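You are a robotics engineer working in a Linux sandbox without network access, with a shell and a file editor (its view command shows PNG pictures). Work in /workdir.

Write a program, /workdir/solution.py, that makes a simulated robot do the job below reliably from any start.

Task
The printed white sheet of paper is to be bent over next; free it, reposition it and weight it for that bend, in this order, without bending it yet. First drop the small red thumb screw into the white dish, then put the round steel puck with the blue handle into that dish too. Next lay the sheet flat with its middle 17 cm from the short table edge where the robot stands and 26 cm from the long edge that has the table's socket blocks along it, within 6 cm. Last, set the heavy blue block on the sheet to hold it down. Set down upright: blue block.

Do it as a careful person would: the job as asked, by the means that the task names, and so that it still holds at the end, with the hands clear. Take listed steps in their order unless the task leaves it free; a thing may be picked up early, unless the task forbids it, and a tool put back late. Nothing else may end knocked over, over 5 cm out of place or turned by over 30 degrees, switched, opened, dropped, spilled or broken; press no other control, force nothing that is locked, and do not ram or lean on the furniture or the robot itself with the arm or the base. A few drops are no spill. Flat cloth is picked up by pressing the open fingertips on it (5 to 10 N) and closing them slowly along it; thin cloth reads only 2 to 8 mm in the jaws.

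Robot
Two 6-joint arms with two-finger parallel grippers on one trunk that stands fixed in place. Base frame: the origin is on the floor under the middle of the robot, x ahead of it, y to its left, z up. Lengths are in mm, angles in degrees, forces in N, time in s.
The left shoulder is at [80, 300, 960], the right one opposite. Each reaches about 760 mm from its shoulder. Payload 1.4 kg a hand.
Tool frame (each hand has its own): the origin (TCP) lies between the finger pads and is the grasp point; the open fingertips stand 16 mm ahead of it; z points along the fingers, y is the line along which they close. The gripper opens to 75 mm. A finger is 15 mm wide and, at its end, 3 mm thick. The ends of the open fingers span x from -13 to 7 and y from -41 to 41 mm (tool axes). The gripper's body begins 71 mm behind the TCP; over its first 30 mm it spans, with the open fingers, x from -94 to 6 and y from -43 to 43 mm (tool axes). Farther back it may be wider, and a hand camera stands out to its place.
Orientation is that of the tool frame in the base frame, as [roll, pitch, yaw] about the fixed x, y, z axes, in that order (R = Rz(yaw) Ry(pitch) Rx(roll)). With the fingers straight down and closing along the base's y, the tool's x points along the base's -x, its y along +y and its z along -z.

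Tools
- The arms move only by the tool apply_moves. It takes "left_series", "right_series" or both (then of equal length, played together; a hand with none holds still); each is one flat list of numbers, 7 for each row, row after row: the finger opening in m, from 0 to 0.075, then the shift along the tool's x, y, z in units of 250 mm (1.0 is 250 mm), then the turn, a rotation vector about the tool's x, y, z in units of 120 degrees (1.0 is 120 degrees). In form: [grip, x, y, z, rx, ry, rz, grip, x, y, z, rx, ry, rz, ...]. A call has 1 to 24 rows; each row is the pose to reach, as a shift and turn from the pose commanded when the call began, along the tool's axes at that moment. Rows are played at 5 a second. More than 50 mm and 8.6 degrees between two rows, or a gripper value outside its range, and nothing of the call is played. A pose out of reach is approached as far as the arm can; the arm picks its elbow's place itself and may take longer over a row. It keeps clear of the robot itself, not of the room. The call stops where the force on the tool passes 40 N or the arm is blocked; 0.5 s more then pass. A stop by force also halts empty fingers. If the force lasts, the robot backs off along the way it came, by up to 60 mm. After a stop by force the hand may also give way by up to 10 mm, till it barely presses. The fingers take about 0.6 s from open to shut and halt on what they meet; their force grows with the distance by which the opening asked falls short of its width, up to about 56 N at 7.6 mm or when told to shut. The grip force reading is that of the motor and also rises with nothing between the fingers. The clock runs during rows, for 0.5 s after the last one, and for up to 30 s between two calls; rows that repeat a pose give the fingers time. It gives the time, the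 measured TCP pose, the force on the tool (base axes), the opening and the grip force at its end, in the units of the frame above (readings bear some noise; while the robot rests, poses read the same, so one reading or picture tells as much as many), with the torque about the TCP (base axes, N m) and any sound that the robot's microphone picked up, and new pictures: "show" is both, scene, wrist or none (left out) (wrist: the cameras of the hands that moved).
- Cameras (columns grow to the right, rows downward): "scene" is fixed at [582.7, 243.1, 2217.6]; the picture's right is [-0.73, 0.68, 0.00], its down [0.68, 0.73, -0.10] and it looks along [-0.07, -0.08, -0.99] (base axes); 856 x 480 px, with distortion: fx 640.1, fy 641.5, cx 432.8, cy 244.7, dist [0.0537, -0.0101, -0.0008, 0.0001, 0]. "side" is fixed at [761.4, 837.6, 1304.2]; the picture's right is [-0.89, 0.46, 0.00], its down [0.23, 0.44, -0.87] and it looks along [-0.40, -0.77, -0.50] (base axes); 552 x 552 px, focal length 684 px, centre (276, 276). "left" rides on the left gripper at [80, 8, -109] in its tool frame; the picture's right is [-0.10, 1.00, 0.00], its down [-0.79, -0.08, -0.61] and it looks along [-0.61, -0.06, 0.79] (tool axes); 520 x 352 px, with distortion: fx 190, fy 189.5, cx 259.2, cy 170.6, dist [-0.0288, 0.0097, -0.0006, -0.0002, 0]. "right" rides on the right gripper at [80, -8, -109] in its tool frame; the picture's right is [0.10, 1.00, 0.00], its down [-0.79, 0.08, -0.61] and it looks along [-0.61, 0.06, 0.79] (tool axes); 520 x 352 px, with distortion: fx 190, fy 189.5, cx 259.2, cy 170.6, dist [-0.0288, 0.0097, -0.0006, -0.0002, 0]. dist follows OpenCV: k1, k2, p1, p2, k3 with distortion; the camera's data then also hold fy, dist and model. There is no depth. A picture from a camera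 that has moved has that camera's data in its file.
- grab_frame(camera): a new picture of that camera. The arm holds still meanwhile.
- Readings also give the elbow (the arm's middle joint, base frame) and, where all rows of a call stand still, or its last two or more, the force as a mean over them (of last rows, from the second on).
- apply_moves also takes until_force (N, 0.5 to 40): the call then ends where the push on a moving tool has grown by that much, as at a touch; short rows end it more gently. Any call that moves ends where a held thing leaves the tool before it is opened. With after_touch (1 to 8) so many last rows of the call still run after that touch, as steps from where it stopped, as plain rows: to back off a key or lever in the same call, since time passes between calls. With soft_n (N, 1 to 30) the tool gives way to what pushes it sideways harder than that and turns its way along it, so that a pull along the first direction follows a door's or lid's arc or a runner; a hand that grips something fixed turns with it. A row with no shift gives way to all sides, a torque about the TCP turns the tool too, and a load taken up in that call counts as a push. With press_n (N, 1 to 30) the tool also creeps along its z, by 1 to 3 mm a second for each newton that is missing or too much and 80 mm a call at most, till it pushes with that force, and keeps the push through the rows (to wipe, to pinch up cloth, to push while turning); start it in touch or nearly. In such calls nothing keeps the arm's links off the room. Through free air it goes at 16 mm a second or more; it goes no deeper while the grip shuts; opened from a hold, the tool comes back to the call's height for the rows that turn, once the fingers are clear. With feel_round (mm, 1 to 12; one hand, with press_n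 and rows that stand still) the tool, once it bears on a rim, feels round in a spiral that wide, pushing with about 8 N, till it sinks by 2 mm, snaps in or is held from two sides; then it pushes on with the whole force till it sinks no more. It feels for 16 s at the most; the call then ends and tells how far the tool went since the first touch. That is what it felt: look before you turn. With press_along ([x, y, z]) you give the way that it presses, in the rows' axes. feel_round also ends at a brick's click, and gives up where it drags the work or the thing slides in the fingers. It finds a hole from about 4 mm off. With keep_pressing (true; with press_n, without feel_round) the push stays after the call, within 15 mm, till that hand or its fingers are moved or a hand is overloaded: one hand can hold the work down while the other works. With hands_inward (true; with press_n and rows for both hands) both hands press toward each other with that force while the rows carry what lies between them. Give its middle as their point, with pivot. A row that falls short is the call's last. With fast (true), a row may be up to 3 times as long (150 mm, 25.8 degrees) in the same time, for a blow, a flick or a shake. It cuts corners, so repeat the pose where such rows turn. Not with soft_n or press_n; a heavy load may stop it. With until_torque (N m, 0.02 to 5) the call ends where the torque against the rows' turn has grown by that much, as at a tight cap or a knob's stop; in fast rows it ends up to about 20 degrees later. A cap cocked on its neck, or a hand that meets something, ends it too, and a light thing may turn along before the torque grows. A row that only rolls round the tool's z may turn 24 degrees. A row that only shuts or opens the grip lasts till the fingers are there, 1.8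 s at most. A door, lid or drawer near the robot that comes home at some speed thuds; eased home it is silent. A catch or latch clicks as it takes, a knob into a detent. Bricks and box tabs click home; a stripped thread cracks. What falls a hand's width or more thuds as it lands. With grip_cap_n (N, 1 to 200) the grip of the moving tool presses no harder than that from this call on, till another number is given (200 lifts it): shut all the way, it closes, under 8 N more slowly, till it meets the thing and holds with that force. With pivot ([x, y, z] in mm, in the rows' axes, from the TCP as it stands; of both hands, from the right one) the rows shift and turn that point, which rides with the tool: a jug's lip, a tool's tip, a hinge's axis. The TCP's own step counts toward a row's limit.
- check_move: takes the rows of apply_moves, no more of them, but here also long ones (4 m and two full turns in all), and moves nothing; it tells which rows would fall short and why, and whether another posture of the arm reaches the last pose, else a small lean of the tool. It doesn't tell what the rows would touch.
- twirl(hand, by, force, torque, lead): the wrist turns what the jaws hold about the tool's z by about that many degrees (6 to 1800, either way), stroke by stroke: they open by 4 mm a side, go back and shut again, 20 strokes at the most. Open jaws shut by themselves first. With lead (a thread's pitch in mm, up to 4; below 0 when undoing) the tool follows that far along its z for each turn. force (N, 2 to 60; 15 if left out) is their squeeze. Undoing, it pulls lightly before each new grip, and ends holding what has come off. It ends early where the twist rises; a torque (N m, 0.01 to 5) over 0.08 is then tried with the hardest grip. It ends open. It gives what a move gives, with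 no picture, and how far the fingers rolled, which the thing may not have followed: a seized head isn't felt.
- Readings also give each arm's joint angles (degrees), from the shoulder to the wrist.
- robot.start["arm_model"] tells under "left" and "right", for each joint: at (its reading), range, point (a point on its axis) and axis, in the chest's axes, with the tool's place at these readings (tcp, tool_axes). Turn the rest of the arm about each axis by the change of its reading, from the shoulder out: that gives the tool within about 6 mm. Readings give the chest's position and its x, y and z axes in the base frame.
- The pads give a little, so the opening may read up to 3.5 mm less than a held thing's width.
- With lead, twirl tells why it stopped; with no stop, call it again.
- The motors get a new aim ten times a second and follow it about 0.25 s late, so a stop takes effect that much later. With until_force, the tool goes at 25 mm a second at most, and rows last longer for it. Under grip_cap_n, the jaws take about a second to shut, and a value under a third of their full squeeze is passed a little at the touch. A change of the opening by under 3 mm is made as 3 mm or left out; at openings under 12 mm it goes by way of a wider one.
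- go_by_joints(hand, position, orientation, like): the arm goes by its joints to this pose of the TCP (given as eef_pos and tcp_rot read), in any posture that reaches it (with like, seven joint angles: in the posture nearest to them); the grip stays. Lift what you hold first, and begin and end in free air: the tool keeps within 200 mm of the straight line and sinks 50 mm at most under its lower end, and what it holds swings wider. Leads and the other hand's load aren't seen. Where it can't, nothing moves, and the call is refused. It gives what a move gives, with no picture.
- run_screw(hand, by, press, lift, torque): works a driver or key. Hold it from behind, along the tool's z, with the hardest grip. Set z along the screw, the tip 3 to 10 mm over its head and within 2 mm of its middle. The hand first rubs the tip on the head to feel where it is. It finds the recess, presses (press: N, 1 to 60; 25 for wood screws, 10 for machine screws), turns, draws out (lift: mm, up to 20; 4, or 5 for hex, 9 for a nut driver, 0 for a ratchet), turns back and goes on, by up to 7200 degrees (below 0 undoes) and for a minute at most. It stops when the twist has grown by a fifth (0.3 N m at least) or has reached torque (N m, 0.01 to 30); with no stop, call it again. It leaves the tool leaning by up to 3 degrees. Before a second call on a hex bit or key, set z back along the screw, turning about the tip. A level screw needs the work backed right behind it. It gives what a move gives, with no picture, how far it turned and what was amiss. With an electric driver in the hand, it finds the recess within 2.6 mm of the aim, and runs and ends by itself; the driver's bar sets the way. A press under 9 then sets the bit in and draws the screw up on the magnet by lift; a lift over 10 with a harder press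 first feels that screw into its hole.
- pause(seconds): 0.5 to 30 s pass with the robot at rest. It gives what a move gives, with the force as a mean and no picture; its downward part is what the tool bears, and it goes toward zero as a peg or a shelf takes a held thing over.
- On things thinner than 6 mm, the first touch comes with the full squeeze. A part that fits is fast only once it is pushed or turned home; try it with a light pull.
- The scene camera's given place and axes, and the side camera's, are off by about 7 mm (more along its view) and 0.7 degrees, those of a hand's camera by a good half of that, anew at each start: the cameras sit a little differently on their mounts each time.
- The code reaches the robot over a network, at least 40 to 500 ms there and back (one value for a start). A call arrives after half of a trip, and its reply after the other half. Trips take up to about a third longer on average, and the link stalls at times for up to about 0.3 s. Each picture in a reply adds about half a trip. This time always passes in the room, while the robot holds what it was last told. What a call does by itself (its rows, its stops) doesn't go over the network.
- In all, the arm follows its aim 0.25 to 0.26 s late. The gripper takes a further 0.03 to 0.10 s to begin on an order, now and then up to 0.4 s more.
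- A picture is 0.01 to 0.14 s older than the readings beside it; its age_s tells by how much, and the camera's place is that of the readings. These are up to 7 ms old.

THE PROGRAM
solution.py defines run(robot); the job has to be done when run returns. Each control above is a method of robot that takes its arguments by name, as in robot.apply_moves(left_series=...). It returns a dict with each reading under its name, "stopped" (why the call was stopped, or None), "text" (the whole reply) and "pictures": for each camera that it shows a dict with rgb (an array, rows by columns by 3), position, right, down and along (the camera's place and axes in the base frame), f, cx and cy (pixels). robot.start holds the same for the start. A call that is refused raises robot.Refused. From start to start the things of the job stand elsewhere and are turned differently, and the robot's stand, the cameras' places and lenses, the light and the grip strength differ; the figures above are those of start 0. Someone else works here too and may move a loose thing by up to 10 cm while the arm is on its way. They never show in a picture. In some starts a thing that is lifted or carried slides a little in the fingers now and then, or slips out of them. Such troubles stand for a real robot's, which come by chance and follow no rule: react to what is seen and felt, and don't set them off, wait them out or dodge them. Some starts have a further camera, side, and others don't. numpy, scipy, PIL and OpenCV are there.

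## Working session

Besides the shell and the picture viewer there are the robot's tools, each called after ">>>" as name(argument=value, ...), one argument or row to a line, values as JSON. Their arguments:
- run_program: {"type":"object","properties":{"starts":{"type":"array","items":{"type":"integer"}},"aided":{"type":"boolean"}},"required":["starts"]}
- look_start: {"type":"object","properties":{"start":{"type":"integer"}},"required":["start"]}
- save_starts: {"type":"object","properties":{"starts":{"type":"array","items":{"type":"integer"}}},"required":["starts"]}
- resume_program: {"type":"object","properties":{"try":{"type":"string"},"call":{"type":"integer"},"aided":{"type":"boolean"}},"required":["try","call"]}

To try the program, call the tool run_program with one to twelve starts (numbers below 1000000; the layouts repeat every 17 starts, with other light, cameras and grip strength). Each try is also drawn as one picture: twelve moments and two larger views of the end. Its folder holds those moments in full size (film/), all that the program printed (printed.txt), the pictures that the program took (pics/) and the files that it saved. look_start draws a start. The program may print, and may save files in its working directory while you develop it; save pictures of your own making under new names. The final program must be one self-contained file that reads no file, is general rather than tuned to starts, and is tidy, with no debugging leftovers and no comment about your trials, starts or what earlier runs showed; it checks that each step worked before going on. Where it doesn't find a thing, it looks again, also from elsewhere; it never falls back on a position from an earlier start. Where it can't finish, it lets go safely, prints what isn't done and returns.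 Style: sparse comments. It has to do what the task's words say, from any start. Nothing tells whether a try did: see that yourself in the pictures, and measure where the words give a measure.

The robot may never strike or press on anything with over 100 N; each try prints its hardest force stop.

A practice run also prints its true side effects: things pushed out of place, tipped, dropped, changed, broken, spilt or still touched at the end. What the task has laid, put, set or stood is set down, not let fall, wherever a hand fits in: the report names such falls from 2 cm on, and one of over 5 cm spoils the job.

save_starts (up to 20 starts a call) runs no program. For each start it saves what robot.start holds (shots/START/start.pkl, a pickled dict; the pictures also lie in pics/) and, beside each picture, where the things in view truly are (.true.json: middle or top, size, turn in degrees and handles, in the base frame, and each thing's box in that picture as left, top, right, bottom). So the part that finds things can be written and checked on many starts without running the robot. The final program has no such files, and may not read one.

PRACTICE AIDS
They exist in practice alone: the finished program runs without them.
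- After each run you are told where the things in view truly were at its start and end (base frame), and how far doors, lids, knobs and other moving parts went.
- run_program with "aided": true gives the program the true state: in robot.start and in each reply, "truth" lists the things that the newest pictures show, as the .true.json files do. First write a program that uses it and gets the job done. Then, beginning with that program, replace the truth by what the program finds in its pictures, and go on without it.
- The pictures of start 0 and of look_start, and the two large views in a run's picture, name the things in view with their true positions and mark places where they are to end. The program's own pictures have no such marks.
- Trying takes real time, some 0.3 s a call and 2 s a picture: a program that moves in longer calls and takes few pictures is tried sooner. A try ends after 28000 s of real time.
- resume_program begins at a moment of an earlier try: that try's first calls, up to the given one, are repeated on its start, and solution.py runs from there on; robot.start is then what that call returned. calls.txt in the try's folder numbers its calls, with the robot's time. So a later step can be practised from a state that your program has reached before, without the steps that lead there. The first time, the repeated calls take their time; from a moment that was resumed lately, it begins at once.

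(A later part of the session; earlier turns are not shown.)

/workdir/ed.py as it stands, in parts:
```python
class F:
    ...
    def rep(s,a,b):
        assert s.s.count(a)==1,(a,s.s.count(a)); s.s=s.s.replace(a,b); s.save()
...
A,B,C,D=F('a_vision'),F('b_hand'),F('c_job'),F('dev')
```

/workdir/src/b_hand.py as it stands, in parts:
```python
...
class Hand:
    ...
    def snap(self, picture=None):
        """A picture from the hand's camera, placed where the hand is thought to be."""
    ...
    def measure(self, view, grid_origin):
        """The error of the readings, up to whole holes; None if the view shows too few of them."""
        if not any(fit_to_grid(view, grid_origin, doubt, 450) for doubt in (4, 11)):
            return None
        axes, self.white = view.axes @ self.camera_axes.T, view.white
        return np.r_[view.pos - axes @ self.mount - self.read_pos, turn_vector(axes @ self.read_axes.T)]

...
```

```bash
cd /workdir && cat src/c_job.py; cat src/dev.py; cat build.py; cat lg.sh; cat ed.py
```

```text
# ---------------------------------------------------------------- the job

NAMES = ("sheet", "dish", "screw", "puck", "block")
STEPS = ("drop the thumb screw into the dish", "put the puck into the dish",
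         "lay the sheet in its place", "set the block upright on the sheet")
GRIP_HEIGHT = {"screw": 29.0, "puck": 35.0, "block": 28.0}
GRIP_WIDTH = {"screw": (1.5, 30), "puck": (14, 46), "block": (44, 62)}
OPENING = {"screw": 46.0, "puck": 50.0, "block": OPEN}
WEIGHT = {"screw": 0.0, "puck": 0.7, "block": 8.0}
PADS_AHEAD = 7.0
CARRY_HEIGHT = 26.0
NEAR, RIGHT, LEFT = EDGES = (0, -1), (1, -1), (1, 1)   # axis and sign; the sockets run along the right


@dataclass
class Grasp:
    hand: Hand
    heading: float
    tilt: float
    cost: float

    @property
    def slant(self):
        """The way back from the grip point, for each mm of height."""
        return UP - max(0.5, self.tilt / 52) * ahead(self.heading)


def clearance(points, obstacles):
    """Distance from each point to the nearest of the upright cylinders (x, y, radius, top)."""
    beside = norm(points[:, None, :2] - obstacles[:, :2], axis=2) - obstacles[:, 2]
    return np.maximum(beside, points[:, None, 2] - obstacles[:, 3]).min(1, initial=np.inf)


def off_sheet(points, sheet):
    """How far the points lie outside the sheet's outline; negative on it."""
    local = (points - sheet.pos) @ turn(UP * sheet.yaw)
    return (np.abs(local[..., :2]) - SHEET_HALF).max(-1)


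def at_height(pos, height):
    return np.r_[pos[:2], TABLE_Z + height]


class Job:
    def __init__(self, robot):
        self.robot = robot
        self.left, self.right = self.hands = Hand(robot, "left"), Hand(robot, "right")
        self.grid = np.zeros(2)
        self.edges = {}
        self.things = dict.fromkeys(NAMES)
        self.hints = {}
        self.misses = dict.fromkeys(KINDS, 0)
        self.slides = 0
        self.done = 0

    # ------------------------------------------------------------ looking

    def tie_to_grid(self):
        """Find where the holes lie from the hands' first pictures, and return these as views."""
        pictures, phases = self.robot.start["pictures"], np.zeros(2, complex)
        for hand in self.hands:
            error = hand.measure(pictures[hand.side], np.zeros(2))[1]
            if error is not None:
                phases += np.exp(-2j * np.pi * error[:2] / PITCH) * (4 if hand.mounts else 1)
        self.grid = np.angle(phases) * PITCH / (2 * np.pi)
        dlog('grid', self.grid)  #DEV
        return [hand.look(self.grid, pictures[hand.side]) for hand in self.hands]

    def find_edges(self, views):
        """Look at the table's edges till two views agree on each."""
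        for reach, heading in ((400, 15), (400, 5), (340, 10), (340, 22), (430, -5)):
            for hand, own_edge in ((self.right, RIGHT), (self.left, LEFT)):
                if own_edge not in self.edges or NEAR not in self.edges:
                    hand.hover(hand.base + reach * ahead(heading * own_edge[1]))
                    views.append(hand.look(self.grid))
            for edge in EDGES:
                found = np.array([*filter(None, (find_table_edge(view, *edge) for view in views))])
                dlog('edge', edge, found)  #DEV
                if len(found) and np.sum(np.abs(found - np.median(found)) < 8) > 1:
                    self.edges[edge] = np.median(found)
            if len(self.edges) == len(EDGES):
                return
        raise Trouble("the table's edges were not seen")

    @property
    def corner(self):
        return np.array([self.edges[NEAR], self.edges[RIGHT]])

    @property
    def goal(self):
        return at_height(self.corner + GOAL_FROM_CORNER, 0)

    def find(self, view, name, near=None, within=None):
        inset = {"sheet": 60, "dish": 25}.get(name, -5)
        low, high = self.corner + inset, np.array([self.edges[NEAR] + WORK_DEPTH, self.edges[LEFT]]) - inset
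        if within:
            low, high = np.maximum(low, near[:2] - within), np.minimum(high, near[:2] + within)
        if name in KINDS:
            dish = name != "block" and self.things["dish"]
            thing = dish and find_in_dish(view, name, dish) or find_coloured(view, name, low, high, self.things[name])
        else:
            thing = (find_dish if name == "dish" else find_sheet)(view, low, high)
        dev_thing(name, thing, '' if name in KINDS else np.array(view.dev) * 100)  #DEV
        return thing

    def survey(self):
        """Find all things anew from overhead, with the arms out of the way."""
        for hand in self.hands:
            hand.park()
        reply = self.robot.grab_frame(camera="scene")
        dev_frame(reply)  #DEV
        view = View(reply["pictures"]["scene"])
        fit_to_grid(view, self.grid, 3, 2000)
        for (axis, sign), place in self.edges.items():
            seen = find_table_edge(view, axis, sign)
            if seen and abs(place - seen) < 35:
                view.shift(whole_holes(np.eye(3)[axis] * (place - seen)))
        dev_look(None, view)  #DEV
        screw, self.things = self.things["screw"], dict.fromkeys(NAMES)
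        for name in NAMES:
            self.things[name] = self.find(view, name)
        puck = self.things["puck"]
        if screw and screw.in_dish and puck and puck.in_dish:
            self.things["screw"] = self.things["screw"] or screw  # the puck can cover it

    def need(self, name):
        """The thing as surveyed, or else as the hands' cameras find it."""
        spots = [at_height(self.corner + offset, 0) for offset in product((90, 230), (220, 420, 560, 760))]
        if name in self.hints:
            spots = sorted([self.hints[name], *spots], key=lambda spot: norm(spot - self.hints[name]))
        while not self.things[name]:
            if not spots:
                raise Trouble(f"the {name} was not found")
            spot = spots.pop(0)
            hand = self.engage(self.nearest_hand(spot))
            hand.hover(spot - 50 * ahead(bearing(spot - hand.base)))
            view = hand.look(self.grid)
            for missing in NAMES:
                self.things[missing] = self.things[missing] or self.find(view, missing, spot, 200)
        self.hints[name] = self.things[name].pos
        return self.things[name]

    def sight(self, hand, name):
        """Measure the thing's place again from above it."""
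        view, known = hand.look(self.grid), self.things[name]
        seen = self.find(view, name, known.pos, 12) or self.find(view, name, known.pos, 40)
        if seen is None:
            raise Trouble(f"the {name} is no longer where it was")
        self.things[name] = seen
        return seen

    def steer(self, hand, name):
        """From close by a picture gives a sure direction but no sure distance: trim the hand by it."""
        view, thing = hand.snap(), self.things[name]
        dev_look(hand, view)  #DEV
        direction, expected = direction_to(view, name, thing), thing.pos - view.pos
        error = np.full(3, np.inf) if direction is None else expected - direction * norm(expected)
        dlog('      p%d steer' % DEV['pics'], error, 'fill %.2f' % (view.dev or 0), dev_true(name, thing))  #DEV
        if norm(error) > 11:
            raise Trouble(f"the {name} has moved")
        hand.trim[:3] += error

    # ------------------------------------------------------------ planning

    def nearest_hand(self, place):
        return min(self.hands, key=lambda hand: norm(place - hand.base))

    def other(self, hand):
        return self.left if hand is self.right else self.right

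    def engage(self, hand):
        self.other(hand).park()
        return hand

    def obstacles(self, but=None):
        sizes = {name: (kind.radius, kind.height) for name, kind in KINDS.items()}
        sizes["dish"] = (DISH_RADIUS + 2, DISH_HEIGHT)
        rows = [[*thing.pos[:2], radius, TABLE_Z + height + 15 * thing.in_dish]
                for name, (radius, height) in sizes.items() if name != but and (thing := self.things[name])]
        return np.reshape(rows, (-1, 4))

    def off_sheets_way(self, points):
        sheet = self.things["sheet"]
        return np.min([off_sheet(points - share * (self.goal - sheet.pos), sheet) for share in (0, 0.5, 1)], 0)

    def free_spot(self, name):
        """A clear place on the table that both hands reach."""
        spots = level_grid(self.corner + [90, 200], self.corner + [260, 760], 10).reshape(-1, 3)
        cost = np.max([norm(spots - hand.base, axis=1) for hand in self.hands], 0)
        for hand, share in product(self.hands, (0, 0.15, 0.3)):
            under_hand = spots + share * (at_height(hand.base, 0) - spots)
            cost += 5 * np.maximum(50 - clearance(under_hand, self.obstacles(name)) + 15 * (share == 0), 0)
        if name == "block":
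            cost += 20 * np.maximum(58 - self.off_sheets_way(spots), 0)
        return spots[cost.argmin()]

    def grip_point(self, name, heading):
        """A thing that seemed upright but was missed may be lying, so every other try goes low."""
        thing = self.things[name]
        low = not thing.upright or name == "screw" and self.misses[name] % 2
        return at_height(thing.pos - PADS_AHEAD * ahead(heading), 21 if low else GRIP_HEIGHT[name])

    def plan_grasp(self, hand, name):
        """The hand's best way to take the thing; its cost is infinite if it is out of reach."""
        thing = self.things[name]
        outward = bearing(thing.pos - hand.base)
        if name == "block":
            choices = [(thing.yaw + 90 * k, 0 if k % 2 else 6) for k in range(4)]
        elif thing.upright:
            choices = [(outward + swing, 0) for swing in range(-50, 51, 10)]
        else:
            choices = [(thing.yaw + swing + flip, abs(swing)) for swing in (-20, -10, 0, 10, 20) for flip in (0, 180)]
        obstacles, grasps = self.obstacles(name), [Grasp(hand, 0, 0, np.inf)]
        arrived = norm(hand.pos - thing.pos) < 180
        for (heading, cost), tilt in product(choices, range(0, 55, 2)):
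            grasp = Grasp(hand, outward + wrap(heading - outward, 360), tilt, cost)
            point, axes = self.grip_point(name, heading), tool_axes(heading, tilt)
            stretch = hand.stretch(point, axes)
            if stretch > ARM_STRETCH:
                continue
            outline = hand_outline(OPENING[name]) @ axes.T + point
            way_in = np.vstack([outline + grasp.slant * rise for rise in (0, 15, 30, 45)])
            grasp.cost += 0.12 * abs(grasp.heading - outward) + 0.3 * abs(tilt - 25) + max(tilt - 42, 0)
            grasp.cost += 0.04 * max(stretch - ARM_STRETCH + 30, 0) ** 2
            grasp.cost += 0.3 * max(20 - clearance(way_in, obstacles).min(), 0) ** 2
            grasp.cost += 0.15 * abs(wrap(heading - hand.heading, 360)) * arrived
            grasps.append(grasp)
        return min(grasps, key=lambda grasp: grasp.cost)

    # ------------------------------------------------------------ handling

    def approach(self, name, grasp):
        """Come down on the thing at a slant, stage by stage, looking at each stage."""
        hand = self.engage(grasp.hand)
        stages = [(92, (35, 35, 35)), (50, (12, 7, 12)), (22, (8, 4, 8)), (7, (6, 4, 6)), (0, (4, 3, 4))]
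        for _ in range(14):
            if grasp.cost == np.inf:
                raise Trouble(f"the {name} is out of the {hand.side} hand's reach")
            rise, tolerance = stages[0]
            pose = self.grip_point(name, grasp.heading) + grasp.slant * rise, tool_axes(grasp.heading, grasp.tilt)
            if rise > 60:
                hand.move(pose, grip=OPEN, pace=40)
                self.sight(hand, name)
                grasp = self.plan_grasp(hand, name)
            else:
                hand.move(pose, grip=OPENING[name], pace=14)
                if rise:
                    self.steer(hand, name)
            miss = hand.axes.T @ (self.grip_point(name, grasp.heading) + grasp.slant * rise - hand.pos)
            dlog('      rise %.0f' % rise, 'miss', miss, 'plan %.0f %.0f %.0f' % (grasp.heading, grasp.tilt, grasp.cost))  #DEV
            if np.all(np.abs(miss) < tolerance) and abs(wrap(grasp.heading - hand.heading, 360)) < 15:
                stages.pop(0)
                if not stages:
                    return
        raise Trouble(f"the hand did not settle at the {name}")

    def pick(self, name, grasp):
        dlog('PICK', name, grasp.hand.side, grasp.heading, grasp.tilt, grasp.cost)  #DEV
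        hand = grasp.hand
        self.approach(name, grasp)
        hand.mark_slack()
        hand.set_grip(0, grip_cap_n=200 if name == "block" else 30)
        foot = at_height(self.things[name].pos, 0)
        place = hand.axes.T @ (foot - hand.pos) * [1, 0, 1]
        hand.load = Load(name, place, np.degrees(np.arccos(-hand.axes[2, 2])), foot)
        self.misses[name] += not self.holds(hand)
        self.check_hold(hand)
        lifted = hand.pos + CARRY_HEIGHT * UP, hand.axes
        hand.exert((WEIGHT[name] + 2) * UP)
        for _ in range(5):
            hand.move(lifted, pace=10)
            self.check_hold(hand)
            if hand.pos[2] > lifted[0][2] - 8:
                return
        raise Trouble(f"the {name} did not come up")

    def holds(self, hand):
        least, most = GRIP_WIDTH[hand.load.name]
        return least < hand.gap < most

    def check_hold(self, hand):
        if not self.holds(hand):
            raise Trouble(f"the {hand.load.name} is not in the fingers")

    def carrying_pose(self, hand, foot):
        """The pose that has the load's foot at the given place, with the hand facing outward."""
        axes = tool_axes(bearing(foot - hand.base), hand.load.tilt)
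        return foot - axes @ hand.load.place, axes

    def carry(self, hand, foot):
        """Take the load's foot to the given place, no higher than its way demands."""
        load, start, heading = hand.load, hand.foot, hand.heading
        obstacles, kind = self.obstacles(load.name), KINDS[load.name]
        shares = np.linspace(0, 1, int(norm(foot - start) / 15) + 2)
        feet = start + shares[:, None] * (foot - start)
        feet[1:-1, 2] = TABLE_Z + CARRY_HEIGHT
        turns = [tool_axes(heading + share * wrap(bearing(foot - hand.base) - heading, 360), load.tilt)
                 for share in shares]
        for place, axes in zip(feet[1:], turns[1:]):
            outline = np.vstack([(hand_outline(hand.gap) - load.place) @ axes.T, cylinder(kind.radius, 0, 20)])
            while clearance(outline + place, obstacles).min() < 20:
                place[2] += 3
        feet[:, 2] = (feet[:, 2] - 1.5 * norm(feet[:, None, :2] - feet[:, :2], axis=2)).max(1)
        hand.move(*[(place - axes @ load.place, axes) for place, axes in zip(feet, turns)], pace=20)
        self.check_hold(hand)

    def bring_down(self, hand, foot, gap=10.0):
        """Lower the load to `gap` over the place, then on till something bears it."""
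        for rise in (gap + 22, gap):
            if hand.foot[2] > foot[2] + rise + 5:
                hand.move(self.carrying_pose(hand, foot + rise * UP), pace=10)
        self.check_hold(hand)
        if not hand.lower(hand.foot[2] - foot[2] + 20):
            raise Trouble(f"nothing bears the {hand.load.name}")
        hand.relax()

    def let_go(self, hand):
        dev_frame(self.robot.grab_frame(camera=hand.side)); dev_thing(hand.load.name, Thing(hand.foot), 'AT RELEASE')  #DEV
        self.hints[hand.load.name] = hand.foot
        hand.set_grip(hand.gap + (25 if hand.load.name == "block" else 16))
        hand.load = None
        hand.shift(UP * 55 - hand.axes[:, 2] * 20, pace=12)

    def set_down(self, hand, foot):
        self.carry(hand, foot + CARRY_HEIGHT * UP)
        self.bring_down(hand, foot)
        self.let_go(hand)

    def take(self, name, hand):
        """Pick the thing up with this hand; False if the other one first had to bring it nearer."""
        grasp, fetch = self.plan_grasp(hand, name), self.plan_grasp(self.other(hand), name)
        spot = self.free_spot(name)
        if grasp.cost > fetch.cost + 30 and norm(spot - self.things[name].pos) > 50:
            self.pick(name, fetch)
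            self.set_down(fetch.hand, spot)
            return False
        self.pick(name, grasp)
        return True

    def recover(self):
        """Put back what is still held, open the fingers and withdraw."""
        for hand in self.hands:
            with suppress(Trouble, self.robot.Refused):
                if hand.load and self.holds(hand):
                    self.set_down(hand, hand.load.origin)
            with suppress(Trouble, self.robot.Refused):
                if hand.load and self.holds(hand):
                    hand.lower(hand.foot[2] - TABLE_Z + 20)
                    hand.relax()
            with suppress(Trouble, self.robot.Refused):
                if hand.load:
                    self.let_go(hand)
                hand.park()

    # ------------------------------------------------------------ the steps

    def put_in_dish(self, name):
        """The screw goes to the far side of the floor, and the puck beside its upright stem."""
        hand = self.nearest_hand(self.things["dish"].pos)
        if not self.take(name, hand):
            return
        dish, screw = self.things["dish"], self.things["screw"]
        outward = ahead(bearing(dish.pos - hand.base))
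        aside = 15 * outward
        if name == "puck":
            away = (dish.pos - screw.pos) * [1, 1, 0] - outward
            aside = away / norm(away) * np.clip(29 - norm(away), 9, 17)
        self.carry(hand, dish.pos + 24 * UP - 25 * outward)
        foot = at_height(self.sight(hand, "dish").pos + aside, DISH_FLOOR)
        hand.move(self.carrying_pose(hand, foot + (DISH_HEIGHT + 6) * UP), pace=12)
        self.bring_down(hand, foot, 18 if name == "puck" else 12)
        self.let_go(hand)

    def place_sheet(self):
        """Press the fingertips on the sheet ahead of its middle and draw it along, flat."""
        sheet, block = self.things["sheet"], self.need("block")
        if self.off_sheets_way(block.pos) < (42 if self.slides else 20):
            grasp = min((self.plan_grasp(hand, "block") for hand in self.hands), key=lambda g: g.cost)
            self.pick("block", grasp)
            return self.set_down(grasp.hand, self.free_spot("block"))
        hand, way = self.engage(self.nearest_hand(self.goal)), self.goal - sheet.pos
        spot = sheet.pos + 60 * way / norm(way)
        spot -= ahead(bearing(spot - hand.base)) * max(norm((spot - hand.base)[:2]) - 600, 0)
        heading = bearing(spot + way / 2 - hand.base)
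        tilt = next((tilt for tilt in range(16, 44, 2)
                     if all(hand.stretch(end + 16 * UP, tool_axes(heading, tilt)) < 480 for end in (spot, spot + way))), 44)
        axes = tool_axes(heading, tilt)
        touch = spot - axes @ [6, 0, 16]
        hand.move((np.r_[(touch - 50 * ahead(heading))[:2], TRAVEL_Z], axes), grip=OPEN, pace=40)
        view = hand.look(self.grid)
        self.find(view, "sheet", sheet.pos, 120)  #DEV
        for rise in (40, 10):
            hand.move((touch + rise * UP, axes), grip=50, pace=14)
        hand.mark_slack()
        if not hand.lower(30):
            raise Trouble("the fingertips did not meet the sheet")
        end = hand.pos + way, hand.axes
        hand.exert(-4 * UP)
        self.slides += 1
        self.hints["sheet"] = self.goal
        for _ in range(2):
            if norm(end[0] - hand.pos) > 8:
                hand.move(end, pace=10)
        hand.relax()
        hand.exert(3 * UP)
        hand.shift(40 * UP, pace=12)

    def weight_sheet(self):
        sheet = self.things["sheet"]
        hand = self.nearest_hand(sheet.pos)
        if self.take("block", hand):
            self.set_down(hand, sheet.pos)

    def advance(self):
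        """See how far the job has got and work on the first step that does not hold; True if all do."""
        self.survey()
        self.need("dish")
        for self.done, name in enumerate(("screw", "puck")):
            if not self.need(name).in_dish:
                return partial(self.put_in_dish, name)
        self.done = 2
        sheet, block = self.need("sheet"), self.need("block")
        weighted = off_sheet(block.pos, sheet) < -50
        if norm(sheet.pos - self.goal) > (45 if weighted else 25):
            return self.place_sheet
        self.done = 3
        if not weighted:
            return self.weight_sheet
        self.done = 4
        return None


def run(robot):
    job = Job(robot)
    views = job.tie_to_grid()
    failures = 0
    for rounds_left in reversed(range(22)):
        try:
            if len(job.edges) < len(EDGES):
                job.find_edges(views)
            step = job.advance()
            if not step or not rounds_left:
                break
            step()
            failures = 0
        except (Trouble, robot.Refused) as trouble:
            print(f"Trouble: {trouble}")
            dlog('TROUBLE', trouble)  #DEV
            job.recover()
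            failures += 1
            if failures == 5:
                break
    job.recover()
    print("Not done: " + "; ".join(STEPS[job.done:]) if STEPS[job.done:] else "The job is done.")
import pickle, copy
np.set_printoptions(precision=1, suppress=True, linewidth=250)
NM = dict(screw='thumb screw', puck='polishing puck', block='riser block', dish='porcelain dish', sheet='data sheet')
DEV = dict(truth={}, n=0, log=open('log.txt', 'w'), views=[], pics=0)
def dlog(*a):
    import re
    s = ' '.join(map(str, a)); lead = len(s) - len(s.lstrip())
    print(' ' * min(lead, 3) + re.sub(r' +', ' ', s.strip()).replace('[ ', '[').replace(' ]', ']'), file=DEV['log'], flush=True)
def dev_frame(r):
    DEV['n'] += 1; DEV['pics'] += 1
    t = r.get('truth') or []
    if isinstance(t, dict): t = t.get('things', [])
    for x in t: DEV['truth'][x['name']] = x
def dev_move(h, dp, r):
    DEV['n'] += 1
    extra = {k: v for k, v in r.items() if not k.startswith(('left', 'right', 'chest', 'text', 'time', 'pictures', 'truth', 'stopped'))}
    text = [l for l in r['text'].splitlines() if not l.startswith(('left', 'right', 'chest', 'time'))]
    dlog(DEV['n'], h.side[0], 't%.0f' % r['time_s'], 'dp', dp, 'pos', h.pos, 'lag', h.read_pos - h.aim_pos, '%.1f' % norm(turn_vector(h.aim_axes @ h.read_axes.T)), 'tilt %.1f' % np.degrees(np.arccos(-h.axes[2, 2])), 'Fz', r[h.side + '_wrist_force'][2], 'g', h.gap, 'el %.0f' % h.angles[3], r['stopped'] or '', extra or '', text or '')
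def dev_view(h, v):
    v.prior = (v.pos.copy(), v.axes.copy()); v.dev = None
def dev_look(h, v, before=None):
    DEV['views'].append(dict(n=DEV['n'], pic=DEV['pics'], side=h.side if h else 'scene', prior=getattr(v, 'prior', None), pos=v.pos.copy(), axes=v.axes.copy(), white=v.white, holes=v.holes, truth=copy.deepcopy(DEV['truth']), tcp=h and (h.pos, h.axes), read=h and (h.read_pos, h.read_axes), load=h and h.load and h.load.name, jac=h and h.jacobian, error=h and h.error, gap=h and h.gap))
    pickle.dump(DEV['views'], open('views.pkl', 'wb'))
    if h and before is None: pass
    elif h: dlog(DEV['n'], 'look p%d' % DEV['pics'], v.dev, 'OK' if len(v.holes) else 'no', 'err', h.error, 'innov', h.error - before, 'm', len(h.mounts))
    else: dlog(DEV['n'], 'SCENE p%d' % DEV['pics'], len(v.holes))
def dev_thing(name, t, tag=''):
    T = DEV['truth'].get(NM[name])
    if DEV['views']: DEV['views'][-1].setdefault('asked', []).append(name)
    if t is None: return dlog('     ', tag, name, 'NONE', T and T['centre'])
    dlog('     ', tag, name, t.pos, 'yaw %.0f' % t.yaw if name in ('sheet', 'block') or not t.upright else '', 'IN' if t.in_dish else '' if t.upright else 'LYING', 'mis %.1f' % t.misfit if t.misfit else '', *(('err', t.pos[:2] - T['centre'][:2], 'z', np.array(T.get('foot_top_z', 0)), 'tilt', T.get('tilt'), T.get('yaw') if name == 'block' else '') if T else ()))
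def dev_true(name, t):
    T = DEV['truth'].get(NM[name])
    return 'MOVED to %s' % T['centre'] if T and norm(t.pos[:2] - T['centre'][:2]) > 12 else ''
import sys
s=''.join(open(f'/workdir/src/{n}.py').read() for n in ('a_vision','b_hand','c_job'))
if 'final' in sys.argv: s=''.join(l for l in s.splitlines(True) if '#DEV' not in l)
else:
    s+='\n\n'+open('/workdir/src/dev.py').read()
    for a in sys.argv[1:]: s+='\n\n'+open(a).read()
open('/workdir/solution.py','w').write(s); compile(s,'solution.py','exec')
sed 's/ \["\(left\|right\) joints allow[^"]*"\]//' /workdir/runs/$1/log.txt
class F:
    def __init__(s,n): s.p=f'/workdir/src/{n}.py'; s.s=open(s.p).read()
    def rep(s,a,b):
        assert s.s.count(a)==1,(a,s.s.count(a)); s.s=s.s.replace(a,b); s.save()
    def between(s,a,b,new):
        i=s.s.index(a); j=s.s.index(b,i) if b else len(s.s); s.s=s.s[:i]+new+s.s[j:]; s.save()
    def save(s): open(s.p,'w').write(s.s)
A,B,C,D=F('a_vision'),F('b_hand'),F('c_job'),F('dev')
```

```bash
cd /workdir && python3 - <<'E'
from ed import *
C.rep('error = hand.measure(pictures[hand.side], np.zeros(2))[1]','error = hand.measure(hand.snap(pictures[hand.side]), np.zeros(2))')
C.rep('"""See how far the job has got and work on the first step that does not hold; True if all do."""','"""See how far the job has got; gives the first step that does not hold yet, if any."""')
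E
python3 build.py; ls; ls runs
```

```text
build.py
cache.py
ed.py
ev.py
exp1.py
fits.pkl
lg.sh
mont.py
pics
pm.py
runs
shots
solution.py
src
start0
t1.py
t10.py
t11.py
t12.py
t13.py
t2.py
t3.py
t4.py
t5.py
t6.py
t7.py
t8.py
t9.py
util.py
view
vis.py
002_start2
006_start4
007_start4
008_start4
008_start5
```

>>> run_program(
  starts=[4,5],
  aided=true,
)

```text
start 4: the program ran to its end; ended at 210 s after 136 calls; force stops 0; side effects: none; picture: runs/009_start4/film.png
truly, at the start (base frame, mm): thumb screw middle [476.0, -46.0, 814.0], turned 128.0 degrees; porcelain dish middle [463.0, 220.0, 826.0], turned -177.0 degrees; polishing puck middle [534.0, 51.0, 825.0], turned 4.0 degrees; data sheet middle [550.0, -50.0, 800.0], its own corners [[478.0, -217.0, 800.0], [684.0, -173.0, 800.0], [622.0, 117.0, 801.0], [416.0, 73.0, 800.0]], 100% lying open; riser block middle [636.0, 267.0, 827.0], turned 124.0 degrees
truly, at the end (base frame, mm): thumb screw middle [480.0, 219.0, 818.0], turned 155.0 degrees; porcelain dish middle [463.0, 220.0, 826.0], turned -177.0 degrees; polishing puck middle [449.0, 222.0, 834.0], turned 24.0 degrees; data sheet middle [563.0, -233.0, 800.0], its own corners [[491.0, -400.0, 800.0], [696.0, -357.0, 800.0], [634.0, -66.0, 800.0], [429.0, -110.0, 800.0]], 100% lying open; riser block middle [560.0, -231.0, 828.0], turned 97.0 degrees
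truly, parts that move: first detector console store button slides from 0 (shut) to 3 (open) mm: -0 at the start, -0 to -0 on the way, -0 at the end; first detector console power switch turns from -7 (shut) to 7 (open) degrees: -7 at the start, -7 to -7 on the way, -7 at the end; first detector console clear button slides from 0 (shut) to 3 (open) mm: -0 at the start, -0 to -0 on the way, -0 at the end; first detector console lamp knob turns from 0 (shut) to 220 (open) degrees: 0 at the start, 0 to 0 on the way, 0 at the end; first detector console bias knob turns from 0 (shut) to 165 (open) degrees: 0 at the start, 0 to 0 on the way, 0 at the end; first detector console sensor knob turns from 0 (shut) to 165 (open) degrees: 0 at the start, 0 to 0 on the way, 0 at the end
The job is done.

start 5: the program ran to its end; ended at 257 s after 164 calls; force stops 0; side effects: none; picture: runs/009_start5/film.png
truly, at the start (base frame, mm): thumb screw middle [596.0, 94.0, 814.0], turned 32.0 degrees; porcelain dish middle [493.0, 258.0, 826.0], turned 92.0 degrees; polishing puck middle [686.0, -95.0, 825.0], turned 73.0 degrees; data sheet middle [600.0, 0.0, 800.0], its own corners [[528.0, -167.0, 800.0], [734.0, -123.0, 800.0], [672.0, 167.0, 801.0], [466.0, 123.0, 800.0]], 100% lying open; riser block middle [713.0, 319.0, 827.0], turned 163.0 degrees
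truly, at the end (base frame, mm): thumb screw middle [513.0, 258.0, 818.0], turned 48.0 degrees; porcelain dish middle [496.0, 258.0, 826.0], turned 94.0 degrees; polishing puck middle [482.0, 258.0, 834.0], turned 115.0 degrees; data sheet middle [609.0, -186.0, 800.0], its own corners [[537.0, -353.0, 800.0], [743.0, -309.0, 800.0], [680.0, -19.0, 800.0], [475.0, -63.0, 800.0]], 100% lying open; riser block middle [610.0, -183.0, 828.0], turned 100.0 degrees
truly, parts that move: first detector console power switch turns from -7 (shut) to 7 (open) degrees: -7 at the start, -7 to -7 on the way, -7 at the end; first detector console store button slides from 0 (shut) to 3 (open) mm: -0 at the start, -0 to -0 on the way, -0 at the end; first detector console lamp knob turns from 0 (shut) to 220 (open) degrees: 0 at the start, 0 to 0 on the way, 0 at the end; first detector console clear button slides from 0 (shut) to 3 (open) mm: -0 at the start, -0 to -0 on the way, -0 at the end; first detector console bias knob turns from 0 (shut) to 165 (open) degrees: 0 at the start, 0 to 0 on the way, 0 at the end; first detector console sensor knob turns from 0 (shut) to 165 (open) degrees: 0 at the start, 0 to 0 on the way, 0 at the end
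The job is done.
```

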